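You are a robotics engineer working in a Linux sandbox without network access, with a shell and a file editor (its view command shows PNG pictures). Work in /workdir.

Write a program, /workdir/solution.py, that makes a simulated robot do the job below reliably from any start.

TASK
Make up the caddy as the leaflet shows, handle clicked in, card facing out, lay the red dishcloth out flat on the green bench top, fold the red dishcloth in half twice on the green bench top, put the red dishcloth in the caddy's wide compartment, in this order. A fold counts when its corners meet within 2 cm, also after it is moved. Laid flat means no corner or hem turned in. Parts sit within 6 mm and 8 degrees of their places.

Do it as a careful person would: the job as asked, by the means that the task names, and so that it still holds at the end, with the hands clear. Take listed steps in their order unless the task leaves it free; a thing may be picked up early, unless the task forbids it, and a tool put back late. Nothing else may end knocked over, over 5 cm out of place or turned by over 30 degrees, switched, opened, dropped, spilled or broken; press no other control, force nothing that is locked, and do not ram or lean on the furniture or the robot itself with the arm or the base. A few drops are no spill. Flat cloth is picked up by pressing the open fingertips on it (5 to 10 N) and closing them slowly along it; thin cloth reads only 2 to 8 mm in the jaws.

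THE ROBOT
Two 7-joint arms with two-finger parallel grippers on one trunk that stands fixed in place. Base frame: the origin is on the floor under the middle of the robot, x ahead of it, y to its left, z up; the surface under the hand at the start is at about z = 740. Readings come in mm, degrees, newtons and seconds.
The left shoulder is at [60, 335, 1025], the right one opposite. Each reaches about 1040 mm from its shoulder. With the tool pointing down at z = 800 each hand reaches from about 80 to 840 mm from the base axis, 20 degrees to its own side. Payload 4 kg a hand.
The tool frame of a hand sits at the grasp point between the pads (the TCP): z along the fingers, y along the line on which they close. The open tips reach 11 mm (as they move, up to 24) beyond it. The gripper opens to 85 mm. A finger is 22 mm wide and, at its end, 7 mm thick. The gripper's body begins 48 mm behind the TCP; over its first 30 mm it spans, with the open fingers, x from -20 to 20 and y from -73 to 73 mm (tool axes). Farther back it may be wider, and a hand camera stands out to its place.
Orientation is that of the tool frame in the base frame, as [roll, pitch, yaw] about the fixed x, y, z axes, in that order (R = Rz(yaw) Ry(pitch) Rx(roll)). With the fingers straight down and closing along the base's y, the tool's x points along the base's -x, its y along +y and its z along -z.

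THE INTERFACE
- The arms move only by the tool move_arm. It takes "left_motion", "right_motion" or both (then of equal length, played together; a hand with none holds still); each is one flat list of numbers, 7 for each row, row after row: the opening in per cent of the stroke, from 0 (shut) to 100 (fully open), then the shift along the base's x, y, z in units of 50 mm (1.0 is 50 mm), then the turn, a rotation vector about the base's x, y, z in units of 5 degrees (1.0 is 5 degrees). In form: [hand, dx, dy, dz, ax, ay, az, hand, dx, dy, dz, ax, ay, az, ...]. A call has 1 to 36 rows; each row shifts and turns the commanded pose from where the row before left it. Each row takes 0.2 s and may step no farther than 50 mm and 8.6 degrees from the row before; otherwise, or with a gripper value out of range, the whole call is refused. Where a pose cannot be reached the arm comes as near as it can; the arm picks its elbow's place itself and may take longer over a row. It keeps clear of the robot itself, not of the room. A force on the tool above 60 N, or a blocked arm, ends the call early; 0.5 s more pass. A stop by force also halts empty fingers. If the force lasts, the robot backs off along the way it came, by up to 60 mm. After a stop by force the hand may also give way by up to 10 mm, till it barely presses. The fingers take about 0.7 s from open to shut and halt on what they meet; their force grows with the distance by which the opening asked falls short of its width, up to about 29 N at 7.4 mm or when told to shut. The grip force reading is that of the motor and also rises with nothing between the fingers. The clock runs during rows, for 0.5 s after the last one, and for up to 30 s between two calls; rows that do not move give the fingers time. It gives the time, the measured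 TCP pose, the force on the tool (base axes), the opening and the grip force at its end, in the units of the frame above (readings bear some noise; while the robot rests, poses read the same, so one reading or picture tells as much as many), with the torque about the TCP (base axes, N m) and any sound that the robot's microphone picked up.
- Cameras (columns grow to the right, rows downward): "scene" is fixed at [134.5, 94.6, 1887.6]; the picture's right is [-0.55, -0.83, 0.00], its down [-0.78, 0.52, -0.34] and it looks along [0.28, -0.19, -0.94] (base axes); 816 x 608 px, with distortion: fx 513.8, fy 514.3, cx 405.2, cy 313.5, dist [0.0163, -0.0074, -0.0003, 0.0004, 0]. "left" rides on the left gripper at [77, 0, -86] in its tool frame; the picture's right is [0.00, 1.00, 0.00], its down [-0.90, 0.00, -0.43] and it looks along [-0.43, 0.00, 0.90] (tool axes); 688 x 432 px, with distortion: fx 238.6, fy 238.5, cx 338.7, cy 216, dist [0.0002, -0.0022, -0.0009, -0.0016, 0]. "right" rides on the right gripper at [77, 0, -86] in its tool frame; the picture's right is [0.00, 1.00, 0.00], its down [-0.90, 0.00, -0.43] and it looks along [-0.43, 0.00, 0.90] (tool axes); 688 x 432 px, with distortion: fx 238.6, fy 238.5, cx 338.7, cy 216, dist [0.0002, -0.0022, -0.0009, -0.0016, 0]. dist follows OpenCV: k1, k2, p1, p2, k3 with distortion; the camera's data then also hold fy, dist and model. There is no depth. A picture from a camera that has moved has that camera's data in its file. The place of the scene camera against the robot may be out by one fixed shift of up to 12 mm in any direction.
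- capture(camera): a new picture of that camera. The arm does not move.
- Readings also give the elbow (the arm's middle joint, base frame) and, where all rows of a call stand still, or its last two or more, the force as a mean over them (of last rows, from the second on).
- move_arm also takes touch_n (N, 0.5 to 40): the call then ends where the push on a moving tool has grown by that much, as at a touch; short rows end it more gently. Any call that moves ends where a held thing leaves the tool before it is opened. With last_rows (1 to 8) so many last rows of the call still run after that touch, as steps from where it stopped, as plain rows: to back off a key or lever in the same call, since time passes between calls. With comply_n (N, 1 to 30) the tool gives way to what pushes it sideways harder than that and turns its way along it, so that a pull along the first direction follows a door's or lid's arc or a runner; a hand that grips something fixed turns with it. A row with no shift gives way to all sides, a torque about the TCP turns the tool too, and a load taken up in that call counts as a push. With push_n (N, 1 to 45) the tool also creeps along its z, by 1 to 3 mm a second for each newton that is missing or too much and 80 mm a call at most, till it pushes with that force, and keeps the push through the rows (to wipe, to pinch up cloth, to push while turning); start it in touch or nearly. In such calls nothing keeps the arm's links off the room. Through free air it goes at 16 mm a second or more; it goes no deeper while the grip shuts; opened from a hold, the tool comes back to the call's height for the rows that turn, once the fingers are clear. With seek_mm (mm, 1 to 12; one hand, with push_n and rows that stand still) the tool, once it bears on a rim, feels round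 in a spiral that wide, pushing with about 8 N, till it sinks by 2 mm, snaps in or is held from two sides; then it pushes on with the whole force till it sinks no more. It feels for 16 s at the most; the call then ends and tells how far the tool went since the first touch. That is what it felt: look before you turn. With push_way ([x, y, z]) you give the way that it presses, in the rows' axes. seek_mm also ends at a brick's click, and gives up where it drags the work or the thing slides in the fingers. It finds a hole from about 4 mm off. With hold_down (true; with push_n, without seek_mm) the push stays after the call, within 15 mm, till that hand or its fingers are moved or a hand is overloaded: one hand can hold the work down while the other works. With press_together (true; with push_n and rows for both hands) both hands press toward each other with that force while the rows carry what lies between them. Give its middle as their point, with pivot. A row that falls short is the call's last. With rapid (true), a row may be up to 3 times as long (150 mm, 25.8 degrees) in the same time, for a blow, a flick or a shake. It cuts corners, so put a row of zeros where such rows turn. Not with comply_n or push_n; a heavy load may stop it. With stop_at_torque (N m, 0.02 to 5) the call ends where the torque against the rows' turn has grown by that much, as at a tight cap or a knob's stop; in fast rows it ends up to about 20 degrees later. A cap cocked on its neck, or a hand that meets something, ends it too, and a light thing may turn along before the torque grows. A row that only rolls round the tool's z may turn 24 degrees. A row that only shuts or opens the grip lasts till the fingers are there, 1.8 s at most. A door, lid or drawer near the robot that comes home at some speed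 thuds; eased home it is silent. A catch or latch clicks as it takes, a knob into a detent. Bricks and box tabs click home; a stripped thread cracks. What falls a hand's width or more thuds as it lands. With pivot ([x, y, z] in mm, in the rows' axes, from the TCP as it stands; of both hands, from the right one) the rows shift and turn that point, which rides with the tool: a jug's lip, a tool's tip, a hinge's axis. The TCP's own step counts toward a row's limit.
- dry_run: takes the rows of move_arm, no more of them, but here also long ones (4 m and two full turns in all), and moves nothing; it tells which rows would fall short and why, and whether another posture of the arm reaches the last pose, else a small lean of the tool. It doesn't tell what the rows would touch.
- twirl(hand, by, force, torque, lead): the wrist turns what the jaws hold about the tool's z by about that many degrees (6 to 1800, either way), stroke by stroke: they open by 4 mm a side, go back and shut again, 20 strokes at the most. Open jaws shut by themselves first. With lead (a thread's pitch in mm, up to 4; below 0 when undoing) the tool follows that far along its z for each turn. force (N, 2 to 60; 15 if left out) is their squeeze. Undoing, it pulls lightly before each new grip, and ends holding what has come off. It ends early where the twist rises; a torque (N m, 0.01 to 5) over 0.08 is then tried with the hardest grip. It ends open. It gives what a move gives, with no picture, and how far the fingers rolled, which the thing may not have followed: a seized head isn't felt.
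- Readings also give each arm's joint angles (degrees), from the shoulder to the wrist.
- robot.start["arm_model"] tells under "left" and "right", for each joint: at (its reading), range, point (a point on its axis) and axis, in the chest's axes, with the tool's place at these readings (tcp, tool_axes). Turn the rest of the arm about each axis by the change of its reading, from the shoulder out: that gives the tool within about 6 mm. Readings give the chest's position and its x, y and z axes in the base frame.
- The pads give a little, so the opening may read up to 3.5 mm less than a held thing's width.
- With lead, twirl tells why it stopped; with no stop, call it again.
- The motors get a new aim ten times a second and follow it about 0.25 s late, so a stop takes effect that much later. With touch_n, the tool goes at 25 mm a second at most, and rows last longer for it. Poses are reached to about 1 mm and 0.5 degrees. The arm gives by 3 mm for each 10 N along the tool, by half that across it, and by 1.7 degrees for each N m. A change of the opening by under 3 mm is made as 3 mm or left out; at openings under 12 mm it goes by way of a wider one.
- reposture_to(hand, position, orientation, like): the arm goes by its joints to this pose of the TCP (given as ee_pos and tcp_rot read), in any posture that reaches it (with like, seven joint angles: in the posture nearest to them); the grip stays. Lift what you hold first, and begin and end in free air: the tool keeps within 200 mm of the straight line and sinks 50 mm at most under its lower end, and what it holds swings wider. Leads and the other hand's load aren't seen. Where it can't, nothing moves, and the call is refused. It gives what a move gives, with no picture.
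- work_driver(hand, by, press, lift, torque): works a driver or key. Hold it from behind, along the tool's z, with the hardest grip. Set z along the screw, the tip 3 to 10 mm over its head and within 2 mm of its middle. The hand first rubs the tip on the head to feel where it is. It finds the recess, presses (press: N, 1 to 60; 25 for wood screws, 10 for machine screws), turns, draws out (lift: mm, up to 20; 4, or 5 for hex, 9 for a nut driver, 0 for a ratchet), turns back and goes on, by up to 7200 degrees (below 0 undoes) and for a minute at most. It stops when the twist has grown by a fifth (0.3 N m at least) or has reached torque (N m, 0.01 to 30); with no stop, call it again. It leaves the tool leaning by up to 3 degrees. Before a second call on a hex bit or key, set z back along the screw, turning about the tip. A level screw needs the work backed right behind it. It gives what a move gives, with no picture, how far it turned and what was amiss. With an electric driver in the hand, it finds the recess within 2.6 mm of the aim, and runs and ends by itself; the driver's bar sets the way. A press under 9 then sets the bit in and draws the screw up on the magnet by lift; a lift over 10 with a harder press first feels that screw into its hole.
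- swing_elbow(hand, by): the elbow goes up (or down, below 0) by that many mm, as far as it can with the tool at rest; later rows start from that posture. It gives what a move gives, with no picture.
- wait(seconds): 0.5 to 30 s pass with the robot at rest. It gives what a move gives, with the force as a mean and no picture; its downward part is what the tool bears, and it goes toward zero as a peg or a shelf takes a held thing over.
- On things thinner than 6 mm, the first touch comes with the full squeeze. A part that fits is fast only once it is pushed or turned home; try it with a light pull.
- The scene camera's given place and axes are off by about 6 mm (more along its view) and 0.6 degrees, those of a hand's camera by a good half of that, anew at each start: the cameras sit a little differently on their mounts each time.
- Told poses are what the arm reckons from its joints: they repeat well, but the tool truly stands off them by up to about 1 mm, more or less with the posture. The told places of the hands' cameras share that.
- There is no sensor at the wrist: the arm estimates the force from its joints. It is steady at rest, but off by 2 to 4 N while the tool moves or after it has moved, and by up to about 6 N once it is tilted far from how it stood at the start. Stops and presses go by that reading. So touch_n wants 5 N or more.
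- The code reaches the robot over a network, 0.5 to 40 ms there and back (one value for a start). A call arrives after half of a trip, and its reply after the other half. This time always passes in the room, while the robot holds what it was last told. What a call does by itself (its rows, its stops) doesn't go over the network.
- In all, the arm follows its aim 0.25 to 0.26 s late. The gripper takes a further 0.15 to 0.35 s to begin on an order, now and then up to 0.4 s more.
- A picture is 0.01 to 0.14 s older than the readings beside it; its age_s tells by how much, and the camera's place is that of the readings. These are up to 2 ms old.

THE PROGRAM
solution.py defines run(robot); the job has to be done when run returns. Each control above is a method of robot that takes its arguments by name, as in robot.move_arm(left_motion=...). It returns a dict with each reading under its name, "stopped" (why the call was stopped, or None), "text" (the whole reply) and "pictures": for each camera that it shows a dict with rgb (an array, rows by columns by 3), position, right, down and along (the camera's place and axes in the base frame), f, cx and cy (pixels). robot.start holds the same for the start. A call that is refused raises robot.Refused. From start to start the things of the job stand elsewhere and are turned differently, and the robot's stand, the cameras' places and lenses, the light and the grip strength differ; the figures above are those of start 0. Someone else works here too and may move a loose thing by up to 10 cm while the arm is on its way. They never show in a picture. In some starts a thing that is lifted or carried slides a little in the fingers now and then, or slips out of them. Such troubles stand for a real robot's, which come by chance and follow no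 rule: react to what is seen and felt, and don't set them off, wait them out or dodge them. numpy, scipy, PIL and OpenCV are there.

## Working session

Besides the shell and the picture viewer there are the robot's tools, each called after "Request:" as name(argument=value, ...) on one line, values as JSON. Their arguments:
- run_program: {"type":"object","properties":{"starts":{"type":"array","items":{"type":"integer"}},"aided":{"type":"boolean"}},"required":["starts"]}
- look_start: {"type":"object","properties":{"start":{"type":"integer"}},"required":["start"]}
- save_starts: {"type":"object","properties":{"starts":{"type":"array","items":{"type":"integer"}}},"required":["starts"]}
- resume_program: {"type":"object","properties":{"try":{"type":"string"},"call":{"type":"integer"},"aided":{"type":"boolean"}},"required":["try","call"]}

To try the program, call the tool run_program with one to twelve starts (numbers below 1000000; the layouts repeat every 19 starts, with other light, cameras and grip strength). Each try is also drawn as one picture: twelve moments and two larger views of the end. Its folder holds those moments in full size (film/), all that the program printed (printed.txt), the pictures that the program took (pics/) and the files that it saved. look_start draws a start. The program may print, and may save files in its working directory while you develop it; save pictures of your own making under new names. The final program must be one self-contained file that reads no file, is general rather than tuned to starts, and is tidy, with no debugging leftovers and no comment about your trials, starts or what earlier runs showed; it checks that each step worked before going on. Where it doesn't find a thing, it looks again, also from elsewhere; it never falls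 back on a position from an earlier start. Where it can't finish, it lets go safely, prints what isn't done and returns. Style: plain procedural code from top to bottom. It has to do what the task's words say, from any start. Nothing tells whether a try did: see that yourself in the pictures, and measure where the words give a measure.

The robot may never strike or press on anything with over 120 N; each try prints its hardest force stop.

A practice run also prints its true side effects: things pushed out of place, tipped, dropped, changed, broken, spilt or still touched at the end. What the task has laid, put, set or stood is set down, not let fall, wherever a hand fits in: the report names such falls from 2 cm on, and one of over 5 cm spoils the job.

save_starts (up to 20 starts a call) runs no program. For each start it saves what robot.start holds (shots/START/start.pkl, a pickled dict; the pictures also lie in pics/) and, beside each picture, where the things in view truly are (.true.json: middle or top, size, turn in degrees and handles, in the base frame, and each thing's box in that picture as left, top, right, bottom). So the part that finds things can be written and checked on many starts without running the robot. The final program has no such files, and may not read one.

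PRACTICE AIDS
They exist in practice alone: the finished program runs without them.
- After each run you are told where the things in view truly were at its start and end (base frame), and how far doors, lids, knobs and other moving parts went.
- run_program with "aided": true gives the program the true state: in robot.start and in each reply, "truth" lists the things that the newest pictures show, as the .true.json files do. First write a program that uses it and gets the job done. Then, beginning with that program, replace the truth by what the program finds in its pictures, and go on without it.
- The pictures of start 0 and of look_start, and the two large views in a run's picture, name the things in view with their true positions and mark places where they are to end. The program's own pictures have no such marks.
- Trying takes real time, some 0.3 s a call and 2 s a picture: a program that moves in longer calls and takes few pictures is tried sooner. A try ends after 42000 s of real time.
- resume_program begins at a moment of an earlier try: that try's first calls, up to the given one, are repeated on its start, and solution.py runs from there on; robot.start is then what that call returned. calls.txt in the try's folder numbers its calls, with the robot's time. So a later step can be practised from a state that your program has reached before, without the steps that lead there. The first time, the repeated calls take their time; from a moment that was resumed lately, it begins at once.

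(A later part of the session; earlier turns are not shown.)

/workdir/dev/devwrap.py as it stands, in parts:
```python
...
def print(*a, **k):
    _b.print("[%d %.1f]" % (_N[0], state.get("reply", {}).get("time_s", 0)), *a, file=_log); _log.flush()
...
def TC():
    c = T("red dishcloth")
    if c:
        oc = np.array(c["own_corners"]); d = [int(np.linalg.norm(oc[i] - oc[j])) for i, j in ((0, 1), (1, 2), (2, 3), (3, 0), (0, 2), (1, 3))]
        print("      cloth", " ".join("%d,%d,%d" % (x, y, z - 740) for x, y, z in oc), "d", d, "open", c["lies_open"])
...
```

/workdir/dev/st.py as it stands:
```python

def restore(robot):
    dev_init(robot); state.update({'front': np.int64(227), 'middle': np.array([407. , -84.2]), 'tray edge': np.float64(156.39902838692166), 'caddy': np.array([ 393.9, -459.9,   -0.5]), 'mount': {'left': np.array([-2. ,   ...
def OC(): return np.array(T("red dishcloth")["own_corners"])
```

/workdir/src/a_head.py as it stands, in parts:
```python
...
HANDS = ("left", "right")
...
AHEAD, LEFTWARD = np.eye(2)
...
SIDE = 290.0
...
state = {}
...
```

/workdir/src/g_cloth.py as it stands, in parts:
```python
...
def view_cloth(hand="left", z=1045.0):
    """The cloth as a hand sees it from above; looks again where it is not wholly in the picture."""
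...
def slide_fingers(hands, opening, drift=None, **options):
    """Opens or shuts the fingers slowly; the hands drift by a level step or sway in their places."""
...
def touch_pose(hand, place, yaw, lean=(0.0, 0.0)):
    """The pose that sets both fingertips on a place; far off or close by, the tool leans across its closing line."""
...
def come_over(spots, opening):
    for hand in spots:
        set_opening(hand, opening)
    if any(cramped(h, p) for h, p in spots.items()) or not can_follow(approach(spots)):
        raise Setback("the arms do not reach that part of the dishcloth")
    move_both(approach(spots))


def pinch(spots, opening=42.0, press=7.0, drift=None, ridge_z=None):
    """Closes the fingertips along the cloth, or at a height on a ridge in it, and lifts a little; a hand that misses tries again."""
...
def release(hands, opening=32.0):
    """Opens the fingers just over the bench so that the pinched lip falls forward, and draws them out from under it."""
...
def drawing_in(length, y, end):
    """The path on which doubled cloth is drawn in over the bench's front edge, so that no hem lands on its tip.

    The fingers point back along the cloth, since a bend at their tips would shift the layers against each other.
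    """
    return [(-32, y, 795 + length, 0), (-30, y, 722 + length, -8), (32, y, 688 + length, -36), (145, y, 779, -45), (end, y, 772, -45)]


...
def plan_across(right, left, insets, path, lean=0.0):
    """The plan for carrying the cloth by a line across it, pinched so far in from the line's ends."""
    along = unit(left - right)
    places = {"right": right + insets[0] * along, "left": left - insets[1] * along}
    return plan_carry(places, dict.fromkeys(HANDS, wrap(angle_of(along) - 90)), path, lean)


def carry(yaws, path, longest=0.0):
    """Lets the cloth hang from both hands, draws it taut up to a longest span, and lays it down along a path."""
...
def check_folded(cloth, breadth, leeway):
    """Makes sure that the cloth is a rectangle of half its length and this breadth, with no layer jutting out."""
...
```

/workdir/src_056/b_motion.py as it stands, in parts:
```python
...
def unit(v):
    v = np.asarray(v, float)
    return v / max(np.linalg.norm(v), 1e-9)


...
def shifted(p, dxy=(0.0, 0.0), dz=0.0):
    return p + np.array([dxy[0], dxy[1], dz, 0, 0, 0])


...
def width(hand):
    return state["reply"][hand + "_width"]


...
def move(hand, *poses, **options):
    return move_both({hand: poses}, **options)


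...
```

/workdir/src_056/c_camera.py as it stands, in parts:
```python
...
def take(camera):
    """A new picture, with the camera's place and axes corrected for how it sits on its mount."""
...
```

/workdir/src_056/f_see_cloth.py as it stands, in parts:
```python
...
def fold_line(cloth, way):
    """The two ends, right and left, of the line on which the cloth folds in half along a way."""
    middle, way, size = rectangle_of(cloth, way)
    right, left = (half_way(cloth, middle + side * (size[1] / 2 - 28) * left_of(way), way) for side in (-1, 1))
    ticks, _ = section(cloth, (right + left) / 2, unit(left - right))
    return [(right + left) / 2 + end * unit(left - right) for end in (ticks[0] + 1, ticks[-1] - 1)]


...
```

```bash
cd /workdir; cat src/f_see_cloth.py; cat dev/build.py; cat dev/e29.py dev/lim.py; cat dev/ed.py
```

```text
# ---------------------------------------------------------------- seeing the cloth

def disc(radius):
    return cv2.getStructuringElement(cv2.MORPH_ELLIPSE, (2 * radius + 1, 2 * radius + 1))


def cloth_colours(picture):
    """Each pixel's redness against the bench, and whether it belongs to the cloth."""
    rgb = cv2.GaussianBlur(picture["rgb"].astype(np.float32), (0, 0), 0.7) + 4
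    redness = np.log(rgb[..., 0] / rgb[..., 1])
    blueness = np.log(rgb[..., 2] / rgb[..., 1])
    bench = (redness < -0.03) & (redness > -0.4) & (rgb[..., 1] > 60)
    bench_red, bench_blue = (np.median(c[bench]) if bench.any() else 0.0 for c in (redness, blueness))
    redness, blueness = redness - bench_red, blueness - bench_blue
    red = (redness > 0.6) & (blueness > -0.2 * redness + 0.02) & (rgb[..., 0] > 50)
    red = cv2.morphologyEx(red.astype(np.uint8), cv2.MORPH_OPEN, disc(1))
    pale = (redness > 0.18) & (blueness > -0.06 - 0.3 * redness) & (rgb[..., 0] > 60)
    mask = (red > 0) | (pale & (cv2.dilate(red, disc(14)) > 0))
    return redness, mask.astype(np.float32)


def see_cloth(picture, middle, z=BENCH_Z + 2, half=320):
    """The cloth from above: its outline, its whole red checks and those of its own corners that lie clear."""
    redness, mask = (plan_view(picture, image, middle, half, z) for image in cloth_colours(picture))
    mask = cv2.morphologyEx((mask > 0.5).astype(np.uint8), cv2.MORPH_CLOSE, disc(6))
    found = cv2.findContours(cv2.morphologyEx(mask, cv2.MORPH_OPEN, disc(1)), cv2.RETR_EXTERNAL, cv2.CHAIN_APPROX_NONE)[0]
    if not found or max(map(cv2.contourArea, found)) < 2500:
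        return None
    contour = max(found, key=cv2.contourArea)
    mask = cv2.fillPoly(np.zeros_like(mask), [contour], 1)
    origin = np.asarray(middle[:2], float) - half
    cloth = {"outline": contour[::-1, 0] + origin, "mask": mask, "redness": redness, "origin": origin,
             "area": float(mask.sum()), "middle": np.argwhere(mask).mean(0)[::-1] + origin}
    red = (redness > np.mean(np.percentile(redness[mask > 0], [15, 70]))) & (mask > 0)
    red = cv2.morphologyEx(red.astype(np.uint8), cv2.MORPH_OPEN, disc(2))
    quads = [quad_of(c[:, 0] + origin) for c in cv2.findContours(red, cv2.RETR_EXTERNAL, cv2.CHAIN_APPROX_NONE)[0]]
    cloth["checks"] = [quad for quad in quads if quad is not None]
    corners = [corner for quad in cloth["checks"] for corner in own_corners(cloth, quad)]
    cloth["corners"] = sorted((c for c in corners if c["flaw"] < 13 and in_view(picture, c["tip"] - 10 * c["inward"])),
                              key=lambda corner: corner["flaw"])
    cloth["whole"] = in_view(picture, cloth["middle"] + 1.06 * (cloth["outline"] - cloth["middle"]))
    cloth["all corners"] = corners  #D
    return cloth


def in_view(picture, points):
    points = np.atleast_2d(points)
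    column, line = project(picture, np.column_stack([points, np.full(len(points), BENCH_Z)])).T
    return bool(np.all((np.abs(column - picture["cx"]) < 325) & (line > 4) & (line < picture["free rows"] + 4)))


def fit_line(points):
    middle = points.mean(0)
    return middle, np.linalg.svd(points - middle, full_matrices=False)[2][0]


def crossing(line, other_line):
    (a, way_a), (b, way_b) = line, other_line
    return a + way_a * np.linalg.lstsq(np.stack([way_a, -way_b], 1), b - a, rcond=None)[0][0]


def quad_of(points):
    """The four corners of a red patch, anticlockwise, if it is a whole check."""
    middle, size, turn = cv2.minAreaRect(points.astype(np.float32))
    if min(size) < 0.7 * CHECK or max(size) > 1.35 * CHECK:
        return None
    bearing = np.degrees(np.arctan2(*(points - middle).T[::-1]))
    sides = [points[np.abs(wrap(bearing - turn - 90 * k)) < 33] for k in range(4)]
    if min(map(len, sides)) < 5:
        return None
    lines = [fit_line(side) for side in sides]
    quad = np.array([crossing(lines[k - 1], lines[k]) for k in range(4)])
    stray = [abs(cv2.pointPolygonTest(quad.astype(np.float32), tuple(p), True)) for p in points[::4]]
    return quad if np.mean(stray) < 1.3 else None


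def read_at(cloth, name, points):
    """The values of one of the cloth's maps at places on the bench."""
    at = np.clip(np.round(points - cloth["origin"]).astype(int), 0, len(cloth[name]) - 1)
    return cloth[name][at[..., 1], at[..., 0]]


def own_corners(cloth, quad):
    """The corners of a check at which the cloth ends on two sides, just as the weave's pattern does."""
    beyond = np.arange(0.5, 24)
    ends = []
    for k in range(4):
        a, b = quad[k - 1], quad[k]
        outward = unit(a + b - quad[k - 2] - quad[k - 3])
        cover = read_at(cloth, "mask", np.linspace(a, b, 12)[1:-1, None] + beyond[:, None] * outward)
        ends.append(min(((cover != (beyond < hem + 1)).sum(1).mean(), hem) for hem in (1.0, STRIPE)))
    corners = []
    for k in range(4):
        (miss_a, hem_a), (miss_b, hem_b) = ends[k], ends[(k + 1) % 4]
        edges = [quad[k - 1] - quad[k], quad[(k + 1) % 4] - quad[k]]
        ways = [unit(edge) for edge in edges]
        flaw = miss_a + miss_b + 12 * abs(ways[0] @ ways[1]) + sum(abs(np.linalg.norm(e) - CHECK) for e in edges) / 2
        if max(miss_a, miss_b) < 5:
            corners.append({"tip": quad[k] - hem_b * ways[0] - hem_a * ways[1], "ways": ways, "flaw": flaw,
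                            "inward": unit(ways[0] + ways[1]), "pale": [hem_a == STRIPE, hem_b == STRIPE]})
    return corners


def tip_of(cloth, way=None):
    """The outline's outermost point, along a way if one is given, and the way from it into the cloth."""
    offsets = cloth["outline"] - cloth["middle"]
    tip = cloth["outline"][np.argmax(np.linalg.norm(offsets, axis=1) if way is None else offsets @ way)]
    points = np.argwhere(cloth["mask"])[:, ::-1] + cloth["origin"] - tip
    return {"tip": tip, "inward": unit(points[np.linalg.norm(points, axis=1) < 70].mean(0))}


def free_hem(cloth, corner):
    """Of the two hems at a corner the one that lies free farther: that length, its way, and the way into the cloth."""
    hems = []
    for way, into in (corner["ways"], corner["ways"][::-1]):
        line = corner["tip"] + np.arange(20, 140)[:, None] * way
        free = read_at(cloth, "mask", line + 8 * into) > read_at(cloth, "mask", line - 8 * into)
        hems.append((20 + np.argmin(np.append(free, False)), way, into))
    return max(hems, key=lambda hem: hem[0])


def border_of(cloth):
    """The outline at every millimetre: its points, their ways along, and how well these agree with the weave."""
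    points = gaussian_filter(cloth["outline"], (2, 0), mode="wrap")
    travelled = np.cumsum(np.linalg.norm(points - np.roll(points, 1, 0), axis=1))
    points = np.stack([np.interp(np.arange(travelled[-1]), travelled, axis) for axis in points.T], 1)
    ways = np.array([unit(step) for step in np.roll(points, -14, 0) - np.roll(points, 14, 0)])
    along_y, along_x = np.gradient(cv2.GaussianBlur(cloth["redness"], (0, 0), 1.5))
    slope = (along_x + 1j * along_y) * cv2.erode(cloth["mask"], disc(6))
    cloth["weave"] = gaussian_filter(slope ** 4 / (np.abs(slope) ** 2 + 1e-9), 12) / (gaussian_filter(np.abs(slope) ** 2, 12) + 1e-9)
    weave = read_at(cloth, "weave", points + 18 * left_of(ways.T).T)
    return points, ways, (weave / (ways @ [1, 1j]) ** 4).real


def hems_of(cloth):
    """The long, smooth pieces of the outline that run with the weave, each with a pinch near either end."""
    points, ways, agreement = border_of(cloth)
    bend = 1 - np.sum(np.roll(ways, 14, 0) * np.roll(ways, -14, 0), 1)
    bend = gaussian_filter(bend, 3, mode="wrap")
    breaks = np.flatnonzero((bend > 0.42) & (bend > np.roll(bend, 1)) & (bend >= np.roll(bend, -1)))
    hems = []
    for first, last in zip(breaks, np.roll(breaks, -1)):
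        piece = (first + np.arange((last - first - 1) % len(points) + 2)) % len(points)
        gains = np.where(np.minimum(np.arange(len(piece)), np.arange(len(piece))[::-1]) < 16, 0.2, agreement[piece] - 0.05)
        total = np.cumsum(gains)
        end = np.argmax(total - np.minimum.accumulate(total))
        piece = piece[np.argmin(total[:end + 1]):end + 1]
        if not 150 < len(piece) < 1.15 * SIDE or agreement[piece].mean() < 0.25:
            continue
        pinches = [pinch_by_hem(cloth, points[piece[::sign]], sign) for sign in (1, -1)]
        if None not in pinches and np.linalg.norm(pinches[0]["place"] - pinches[1]["place"]) > 112:
            hems.append({"pinches": pinches, "into": left_of(unit(points[piece[-1]] - points[piece[0]])),
                         "length": min(len(piece) + 8, SIDE) - sum(pinch["inset"] for pinch in pinches),
                         "worth": len(piece) * (0.6 + 0.5 * agreement[piece].mean()) + 35 * sum(p["corner"] for p in pinches)})
    return hems


def pinch_by_hem(cloth, run, sign):
    """The first place along a piece of outline where both fingers stand on the cloth and leave a flap outside."""
    for corner in cloth["corners"]:
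        if np.linalg.norm(corner["tip"] - run[0]) < 22:
            into, along = sorted(corner["ways"], key=lambda way: way @ (run[60] - run[10]))
            into = unit(into + sign * left_of(unit(run[80] - run[10])))
            return {"place": corner["tip"] + 15 * along + 39 * into, "into": into, "inset": 15, "corner": True}
    for inset in range(15, 70, 3):
        along = unit(run[inset + 45] - run[max(inset - 15, 12)])
        into = sign * left_of(along)
        soles = run[inset] + np.arange(14, 68)[:, None, None] * into + np.array([-12, 0, 12])[:, None] * along
        if read_at(cloth, "mask", soles).all():
            return {"place": run[inset] + 39 * into, "into": into, "inset": inset, "corner": False}
    return None


def place_by_corner(cloth, corner):
    """A place to pinch near a corner, and the way along which the fingers close there."""
    _, along, into = free_hem(cloth, corner) if "ways" in corner else (0, corner["inward"], np.zeros(2))
    return corner["tip"] + 39 * along + 15 * into, along


def place_on_top(cloth):
    """A place on the flat top of folded cloth, towards its near right corner, and the way of the weave there."""
    quad = min(cloth["checks"], key=np.sum)
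    inward = cloth["middle"] - quad.mean(0)
    along = max((unit(side) for side in quad - np.roll(quad, 1, 0)), key=lambda way: way @ (inward + 30 * AHEAD))
    return quad.mean(0) + 22 * along, along


def place_by_tail(cloth, tip):
    """A place at the outline a hand's breadth from a tip, on the side that looks most like a hem, and the way along."""
    points, ways, agreement = border_of(cloth)
    sides = [(np.argmin(np.linalg.norm(points - tip, axis=1)) + sign * np.arange(50, 111)) % len(points) for sign in (1, -1)]
    k = max(sides, key=lambda side: agreement[side].mean() + ways[side[8]] @ ways[side[-8]])[30]
    return points[k] + 15 * left_of(ways[k]), ways[k]


def lies_flat(cloth):
    """Whether all checks show whole and all four corners lie clear, a side's length from each other."""
    tips = np.array([corner["tip"] for corner in cloth["corners"]]).reshape(-1, 2)
    sides = [np.linalg.norm(a - b) for k, a in enumerate(tips) for b in tips[:k]]
    errors = [np.abs(np.linalg.norm(quad - np.roll(quad, 1, 0), axis=1) - CHECK).max() for quad in cloth["checks"]]
    print("flat?", np.sort(sides), len(errors), max(errors, default=0)); TC()  #D
    return len(tips) == 4 and min(sides) > SIDE - 14 and len(errors) == 36 and max(errors) < 9


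def rectangle_of(cloth, towards):
    """The rectangle round the cloth: its middle, its axis nearest to a way, its length along and across that."""
    middle, size, turn = cv2.minAreaRect(cloth["outline"].astype(np.float32))
    quarters = int(round(wrap(angle_of(towards) - turn) / 90))
    return np.array(middle), heading(turn + 90 * quarters), np.roll(size, quarters)


def is_pack(cloth):
    """Whether the cloth lies folded small, rather than crumpled or spread."""
    return len(cloth["checks"]) > 4 and 0.84 * rectangle_of(cloth, AHEAD)[2].prod() < cloth["area"] < 0.34 * SIDE ** 2


def section(cloth, point, way):
    """The cloth along a line: the distances from the point at which it lies, and its redness there."""
    ticks = np.arange(-220, 221)
    band = point + ticks[:, None, None] * way + np.arange(-7, 8)[:, None] * left_of(way)
    inside = np.flatnonzero(read_at(cloth, "mask", band).mean(1) > 0.5)
    if len(inside) < 60:
        raise Setback("the dishcloth does not lie as expected")
    span = slice(inside[0], inside[-1] + 1)
    return ticks[span], read_at(cloth, "redness", band).mean(1)[span]


def half_way(cloth, point, way):
    """The weave's middle on a line across the cloth; it borders the fourth stripe from the pale hem."""
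    ticks, redness = section(cloth, point, way)
    sign = 1 if redness[3:9].mean() < redness[-9:-3].mean() else -1
    near = np.abs(ticks - ticks.mean() - sign * STRIPE / 2) < 22
    paleness = np.clip((redness[near].max() + redness[near].min()) / 2 - redness[near], 0, None)
    return point + way * (np.average(ticks[near], weights=paleness) - sign * STRIPE / 2)


def fold_line(cloth, way):
    """The two ends, right and left, of the line on which the cloth folds in half along a way."""
    middle, way, size = rectangle_of(cloth, way)
    right, left = (half_way(cloth, middle + side * (size[1] / 2 - 28) * left_of(way), way) for side in (-1, 1))
    ticks, _ = section(cloth, (right + left) / 2, unit(left - right))
    return [(right + left) / 2 + end * unit(left - right) for end in (ticks[0] + 1, ticks[-1] - 1)]


def jut_of(cloth):
    """How far the lower layers reach out beyond the top one at the near right corner, going by the top one's stripes."""
    middle, way, _ = rectangle_of(cloth, AHEAD)
    ways = np.array([way, left_of(way)])
    offsets = (cloth["outline"] - middle) @ ways.T
    corner = middle + offsets[(offsets < 0).all(1)].min(0) @ ways
    ticks = np.arange(85)[:, None]
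    patch = read_at(cloth, "redness", corner + ticks[:, None] * ways[0] + ticks * ways[1])
    juts = []
    for lines in (patch[:, 15:65], patch[15:65].T):
        redness = gaussian_filter(np.median(lines, 1), 3)
        stripe = 36 + redness[36:].argmin()
        pale_hem = stripe > 50 and redness[stripe - 47] < (redness[stripe] + redness[stripe - 24]) / 2
        juts.append(max(0, stripe - CHECK - STRIPE / 2 - pale_hem * STRIPE))
    print("juts", juts)  #D
    return np.hypot(*juts)
import sys, glob, re
src = ''.join(open(f).read() for f in sorted(glob.glob('/workdir/src/*.py')))
if len(sys.argv) > 1:
    src = src.replace('def run(robot):', 'def real_run(robot):') + open('/workdir/dev/devwrap.py').read() + open('/workdir/dev/common.py').read() + ''.join(open(a).read() for a in sys.argv[1:])
else:
    src = re.sub(r'(?m)^.*  #D\n', '', src).replace('except Setback as setback:', 'except Setback:')
compile(src, 'solution.py', 'exec')
open('/workdir/solution.py', 'w').write(src)
def dev_main(robot):
    global fold_and_stow_cloth
    inner = fold_and_stow_cloth
    def fold_and_stow_cloth():
        print("STATE", {k: state[k] for k in ("front", "middle", "tray edge", "caddy", "mount", "tray", "right end")})
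        print("PARTS", {n: TRUE(n) for n in PARTS})
        inner()
    real_run(robot)
    print("PARTS", {n: TRUE(n) for n in PARTS})
ATTEMPTS = 3; ROUNDS = 12
def sub(f, a, b):
    s=open(f).read(); assert s.count(a)==1, (f,a,s.count(a)); open(f,'w').write(s.replace(a,b))
def cut(f, a, b, new):
    s=open(f).read(); i=s.index(a); j=s.index(b,i) if b else len(s); open(f,'w').write(s[:i]+new+s[j:])
A,B,C,D,E,F,G=['/workdir/src/'+n+'.py' for n in 'a_head b_motion c_camera d_see_parts e_assembly f_see_cloth g_cloth'.split()]
```

```bash
cd /workdir; ls runs | tail -8; ls runs/062_start58 runs/062_start58/film; grep -v juts runs/062_start58/log.txt | cut -c1-220; grep -v juts runs/063_start58/log.txt | cut -c1-220; grep -v juts runs/057_start58/log.txt | cut -c1-220; cat dev/pm.py; cat dev/devwrap.py dev/common.py
```

```text
056_start78
057_start58
058_start58
059_start58
060_start58
061_start58
062_start58
063_start58
runs/062_start58:
calls.txt
film
film.png
log.txt
p002.png
p009.png
p017.png
pics
printed.txt
rec.pkl
solution.py

runs/062_start58/film:
00_460s.png
01_460s.png
02_460s.png
03_484s.png
04_484s.png
05_484s.png
06_484s.png
07_484s.png
08_484s.png
09_490s.png
10_490s.png
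11_490s.png
[2 460.9]    see: area 0.53 whole ['0:4/f2', '0:145/f2', '2:142/f5', '2:2/f6'] open 0.52
[2 460.9]       cloth 336,137,7 336,-158,3 337,-164,1 335,131,3 d [295, 6, 295, 7, 301, 289] open 0.52
[7 471.4] pinch [('left', array([426.8, -16.8, 766.2, 178. ,   0.2,   0.1]), 4.0)]
[7 471.4]       cloth 353,116,7 340,-134,3 341,-140,1 351,111,3 d [250, 6, 251, 6, 256, 245] open 0.41
[8 472.3]    lifted [4.0]
[10 474.2]       cloth 348,-17,31 365,-39,29 368,-20,20 360,-18,25 d [27, 21, 9, 13, 23, 21] open 0.08
[11 477.1]       cloth 446,-85,28 461,-53,26 443,-64,18 441,-74,22 d [35, 22, 10, 13, 23, 29] open 0.08
[12 479.0]       cloth 206,-18,9 224,18,6 205,6,-1 201,-9,3 d [40, 23, 16, 11, 26, 35] open 0.08
[13 482.5]       cloth 304,-43,10 304,-35,1 297,-31,2 299,-35,9 d [12, 8, 8, 9, 16, 9] open 0.26
[13 482.5] 3.6
[15 486.3]       cloth 306,-42,9 305,-34,1 298,-31,2 300,-34,9 d [11, 7, 7, 10, 15, 9] open 0.27
[17 489.8]    see: area 0.28 whole ['2:148/f7', '1:199/f5', '0:143/f7'] open 0.27
[17 489.8] FOLDED [157.3 158.8] 1.12 jut 9.4
[17 489.8]       cloth 306,-42,9 305,-34,1 298,-31,2 300,-34,9 d [11, 7, 7, 10, 15, 9] open 0.27
[2 460.9]    see: area 0.53 whole ['0:2/f3', '0:145/f1', '2:142/f5', '2:0/f6'] open 0.52
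[2 460.9]       cloth 336,137,7 336,-158,3 337,-164,1 335,131,3 d [295, 6, 295, 7, 301, 289] open 0.52
[7 471.6] pinch [('left', array([438.4, -13.6, 766.3, 177.9,   0.2,  -0.2]), 4.4)]
[7 471.6]       cloth 363,124,7 352,-140,3 353,-147,1 360,118,3 d [264, 7, 265, 7, 271, 258] open 0.42
[8 472.5]    lifted [4.4]
[10 474.4]       cloth 376,38,28 376,-37,23 395,-44,6 369,35,32 d [75, 26, 87, 8, 87, 72] open 0.1
[11 477.3]       cloth 405,-93,28 480,-61,22 472,-41,3 416,-100,33 d [81, 28, 86, 13, 88, 75] open 0.11
[12 479.4]       cloth 137,-7,12 240,18,3 253,33,1 146,-18,16 d [106, 19, 119, 14, 123, 101] open 0.12
[13 482.9]       cloth 303,-25,6 402,49,1 380,37,1 310,-40,6 d [123, 25, 104, 16, 98, 128] open 0.23
[13 482.9] 3.6
[15 486.6]       cloth 303,-24,7 402,49,1 380,38,1 311,-40,6 d [123, 24, 104, 17, 99, 127] open 0.23
[17 490.1]    see: area 0.26 whole ['2:101/f6', '1:65/f6', '2:103/f7'] open 0.23
[17 490.1] FOLDED [154.4 151.2] 1.04 jut 8.4
[17 490.1]       cloth 303,-24,7 402,49,1 380,38,1 311,-40,6 d [123, 24, 104, 17, 99, 127] open 0.23
[2 460.9]    see: area 0.53 whole ['0:3/f3', '0:145/f2', '2:142/f6', '2:1/f6'] open 0.52
[2 460.9]       cloth 336,137,7 336,-158,3 337,-164,1 335,131,3 d [295, 6, 295, 7, 301, 289] open 0.52
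[7 471.4] pinch [('left', array([403.4, -13.9, 766.2, 177.7,   0.3,  -0.1]), 3.6)]
[7 471.4]       cloth 339,108,8 350,-135,3 351,-142,1 337,103,3 d [243, 7, 245, 7, 250, 238] open 0.4
[8 472.3]    lifted [3.6]
[13 478.1]       cloth 341,80,8 352,-103,3 353,-109,1 339,74,3 d [183, 6, 183, 8, 189, 177] open 0.3
[15 479.7]       cloth 333,-3,40 354,-49,37 365,-16,22 339,-3,37 d [50, 37, 32, 6, 38, 48] open 0.08
[17 482.6]       cloth 398,-82,39 435,-57,34 401,-46,20 396,-75,34 d [44, 38, 32, 8, 40, 42] open 0.08
[20 488.9]       cloth 203,-42,19 240,-11,16 203,-4,0 202,-34,14 d [48, 40, 33, 9, 42, 44] open 0.08
[21 492.4]       cloth 306,-47,6 308,-34,1 293,-22,1 306,-43,4 d [14, 19, 24, 4, 28, 9] open 0.26
[26 500.7]       cloth 309,-45,7 310,-34,1 295,-21,1 308,-43,5 d [12, 19, 25, 3, 28, 10] open 0.27
[30 508.6]    see: area 0.28 whole ['2:144/f12', '1:194/f8', '1:141/f5'] open 0.27
[30 508.6] FOLDED [162.2 162.8] 1.13 jut 14.3
[30 508.6]       cloth 309,-45,7 310,-34,1 295,-21,1 308,-43,5 d [12, 19, 25, 3, 28, 10] open 0.27
"""pm.py cols scale run:n[:crop] ..."""
import sys; sys.path.insert(0,'/workdir')
from dev.viz import *
ims=[]
for a in sys.argv[3:]:
    run,ns=a.split(':')[:2]; run='runs/'+run.replace('_','_start')
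    for n in ns.split(','):
        im=cv2.imread('%s/p%03d.png'%(run,int(n)))
        if len(a.split(':'))>2: x0,y0,x1,y1=map(int,a.split(':')[2].split(',')); im=np.ascontiguousarray(im[y0:y1,x0:x1])
        ims.append(label(im,a.split(':')[0]+' '+n))
sheet(ims,int(sys.argv[1]),s=float(sys.argv[2]))


# ======== dev ========
import time as _time, pickle as _pickle, builtins as _b, sys as _sys
np.set_printoptions(precision=1, suppress=True, linewidth=220)
_log = open("log.txt", "w")
def print(*a, **k):
    _b.print("[%d %.1f]" % (_N[0], state.get("reply", {}).get("time_s", 0)), *a, file=_log); _log.flush()
_N = [0]; _REC = []
class _Proxy:
    def __init__(s, r): s.r = r; s.start = r.start; s.Refused = r.Refused; s.truth = {t["name"]: t for t in r.start.get("truth", [])}
    def __getattr__(s, name):
        f = getattr(s.r, name)
        def call(**kw):
            out = f(**kw); _N[0] += 1
            for t in out.get("truth", []) or []: s.truth[t["name"]] = t
            rec = {k: v for k, v in out.items() if k not in ("pictures",)}
            rec.update(call=name, n=_N[0], kw=kw, wall=_time.time(), who=[fr.f_code.co_name for fr in _frames()])
            if name == "capture":
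                p = dict(out["pictures"][kw["camera"]]); cv2.imwrite("p%03d.png" % _N[0], np.ascontiguousarray(p.pop("rgb")[:, :, ::-1])); rec["pic"] = p
            with open("rec.pkl", "ab") as fh: _pickle.dump(rec, fh)
            if out.get("stopped") and "as was asked" not in out["stopped"]: print("STOP", out["stopped"][:110])
            return out
        return call
def _frames():
    f = _sys._getframe(2); o = []
    while f and len(o) < 7: o.append(f); f = f.f_back
    return o
def T(name): return state["robot"].truth.get(name)
def TC():
    c = T("red dishcloth")
    if c:
        oc = np.array(c["own_corners"]); d = [int(np.linalg.norm(oc[i] - oc[j])) for i, j in ((0, 1), (1, 2), (2, 3), (3, 0), (0, 2), (1, 3))]
        print("      cloth", " ".join("%d,%d,%d" % (x, y, z - 740) for x, y, z in oc), "d", d, "open", c["lies_open"])
def SHOW(cloth):
    if cloth is None: return print("   see: nothing")
    c = T("red dishcloth"); oc = np.array(c["own_corners"]) if c else np.zeros((4, 3))
    def who(k): d = np.linalg.norm(oc[:, :2] - k["tip"], axis=1); return "%d:%.0f/f%.0f" % (d.argmin(), d.min(), k["flaw"])
    print("   see: area %.2f" % (cloth["area"] / SIDE ** 2), "whole" if cloth["whole"] else "CUT", [who(k) for k in cloth["all corners"]], "open", c and c["lies_open"])
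def dev_init(robot):
    state.update(robot=robot, step=0, holds={}, mount={c: np.zeros(6) for c in ('left', 'right', 'scene')}, opening={h: (robot.start[h + "_width"] if robot.start[h + "_grasp_force"] < 8 else 0) for h in HANDS}); note(robot.start)
def run(robot):
    import traceback
    try: dev_main(_Proxy(robot))
    except Exception: print(traceback.format_exc()); _b.print("EXC", traceback.format_exc()[-300:])
NAMES = {"insert": "white caddy insert", "handle": "teal caddy handle", "brush": "pot brush", "tub": "scouring powder tub", "bottle": "dish gel bottle", "card": "combo price card", "pad": "green scouring pad", "caddy": "teal caddy", "tray": "caddy parts tray"}
def tplace(name):
    t = T(NAMES[name])
    if not t: return np.full(3, np.nan)
    p = np.array([*t["centre"][:2], t["yaw"]], float)
    if name == "caddy":
        w = T("caddy's wide compartment"); p[:2] = on(p, (0, -11.5))
        if w: p[:2] = (p[:2] + on(np.array([*w["top"][:2], p[2]]), (-50, 0))) / 2
    return p
def ERR(name, place):
    d = place[:3] - tplace(name.replace("fallen ", "")); d[2] = wrap(d[2]); return d
def TRUE(name):
    t = T(NAMES[name])
    if not t: return None
    c = tplace("caddy"); d = tplace(name) - c
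    return np.array([d[:2] @ heading(c[2]), d[:2] @ heading(c[2] + 90), wrap(d[2])]), t["tilt"], t["foot_top_z"]
```

```bash
cd /workdir; python dev/pm.py 2 1.3 062_58:9,17 063_58:9,17
```

```text
(no output)
```

View /workdir/pics/a.png

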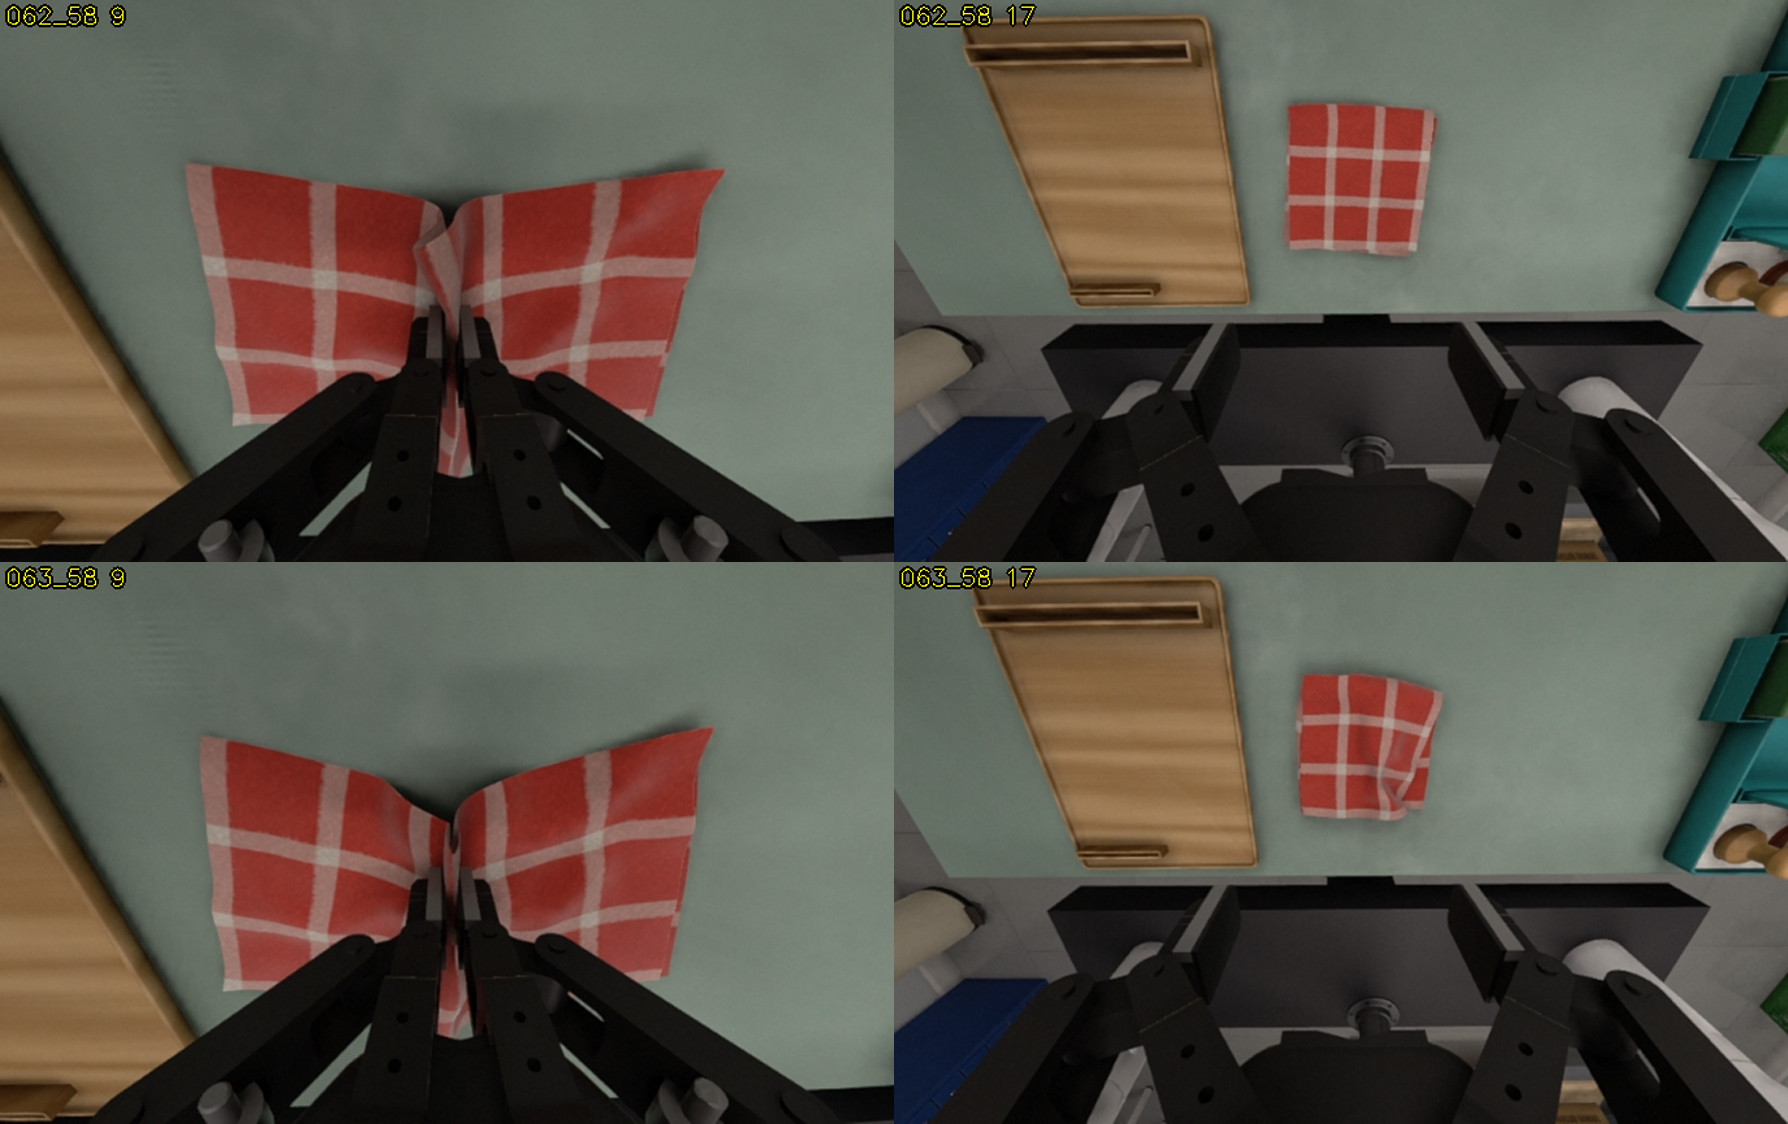

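```bash
cd /workdir; cat > dev/e38.py <<'E'
def dev_main(robot):
    restore(robot)
    cloth = view_cloth(z=1000); TC()
    a, b = fold_line(cloth, -LEFTWARD)
    along = unit(b - a)
    path = drawing_in(102, 25, max(180, 440 - state["front"]))
    a, b = a + SHIFT * LEFTWARD, b + SHIFT * LEFTWARD
    spots, yaws = plan_across(a, b, (NEAR, FAR), path)
    print(spots, yaws)
    pinch({"left": touch_pose("left", b - FAR * along, spots["left"][3], -LEAN * along)}, OPEN, 6)
    move("left", shifted(spots["left"], dz=LIFT), speed=60); TC()
    take("left")
    p = shifted(spots["right"], dz=LIFT - DROOP)
    come_over({"right": p}, 50)
    take("right")
    move("right", p, speed=50)
    take("right")
    slide_fingers(["right"], 0); TC()
    state["holds"]["right"] = 0.5
    print("widths", width("left"), width("right"))
    take("right")
    carry(yaws, path)
    release(HANDS); TC()
    state["cloth"] = np.array([state["front"] + path[-1][0] - 60, path[-1][1]])
    check_folded(view_cloth(z=1000), SIDE / 2, 30)
OPEN, NEAR, FAR, SHIFT, LEAN, LIFT, DROOP = 68, 24, 42, 0.0, 8, 45, 6
E
python dev/build.py dev/st.py dev/e38.py
```

```text
(no output)
```

Request:
resume_program(try="runs/044_start58", call=251, aided=true)

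```text
start 58: the program ran to its end; ended at 504 s after 26 calls; force stops 0; side effects: none; picture: runs/064_start58/film.png
truly, at the start (base frame, mm): teal caddy middle [415.0, -329.0, 760.0], turned -100.0 degrees; white caddy insert middle [430.0, 270.0, 771.0], turned 0.0 degrees; dish gel bottle middle [329.0, 342.0, 810.0], turned -90.0 degrees; scouring powder tub middle [330.0, 270.0, 796.0], turned -90.0 degrees; pot brush middle [330.0, 198.0, 790.0], turned -90.0 degrees; combo price card middle [262.0, 320.0, 773.0], turned -90.0 degrees; green scouring pad middle [262.0, 208.0, 771.0], turned -90.0 degrees; teal caddy handle middle [495.0, 271.0, 811.0], turned 0.0 degrees; red dishcloth middle [467.0, 36.0, 757.0], its own corners [[432.0, 108.0, 742.0], [371.0, -2.0, 750.0], [437.0, -30.0, 765.0], [591.0, 84.0, 741.0]], 32% lying open; green bench top top [620.0, -35.0, 740.0], turned 90.0 degrees; caddy's wide compartment top [395.0, -377.0, 744.0], turned -100.0 degrees; caddy parts tray middle [380.0, 270.0, 755.0], turned -90.0 degrees; caddy leaflet middle [739.0, -46.0, 873.0], turned -105.0 degrees
truly, at the end (base frame, mm): teal caddy middle [392.0, -448.0, 760.0], turned 0.0 degrees; white caddy insert middle [284.0, -460.0, 769.0], turned 0.0 degrees; dish gel bottle middle [277.0, -525.0, 808.0], turned 0.0 degrees; scouring powder tub middle [277.0, -461.0, 794.0], turned 0.0 degrees; pot brush middle [277.0, -395.0, 788.0], turned -1.0 degrees; combo price card middle [443.0, -569.0, 779.0], turned 0.0 degrees; green scouring pad middle [443.0, -340.0, 777.0], turned -1.0 degrees; teal caddy handle middle [334.0, -459.0, 809.0], turned 0.0 degrees; red dishcloth middle [378.0, 35.0, 744.0], its own corners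 [[309.0, -32.0, 751.0], [309.0, -27.0, 741.0], [300.0, -29.0, 742.0], [303.0, -31.0, 749.0]], 27% lying open; green bench top top [620.0, -35.0, 740.0], turned 90.0 degrees; caddy's wide compartment top [442.0, -460.0, 744.0], turned 0.0 degrees; caddy parts tray middle [379.0, 270.0, 755.0], turned -90.0 degrees; caddy leaflet middle [740.0, -46.0, 873.0], turned -105.0 degrees
```

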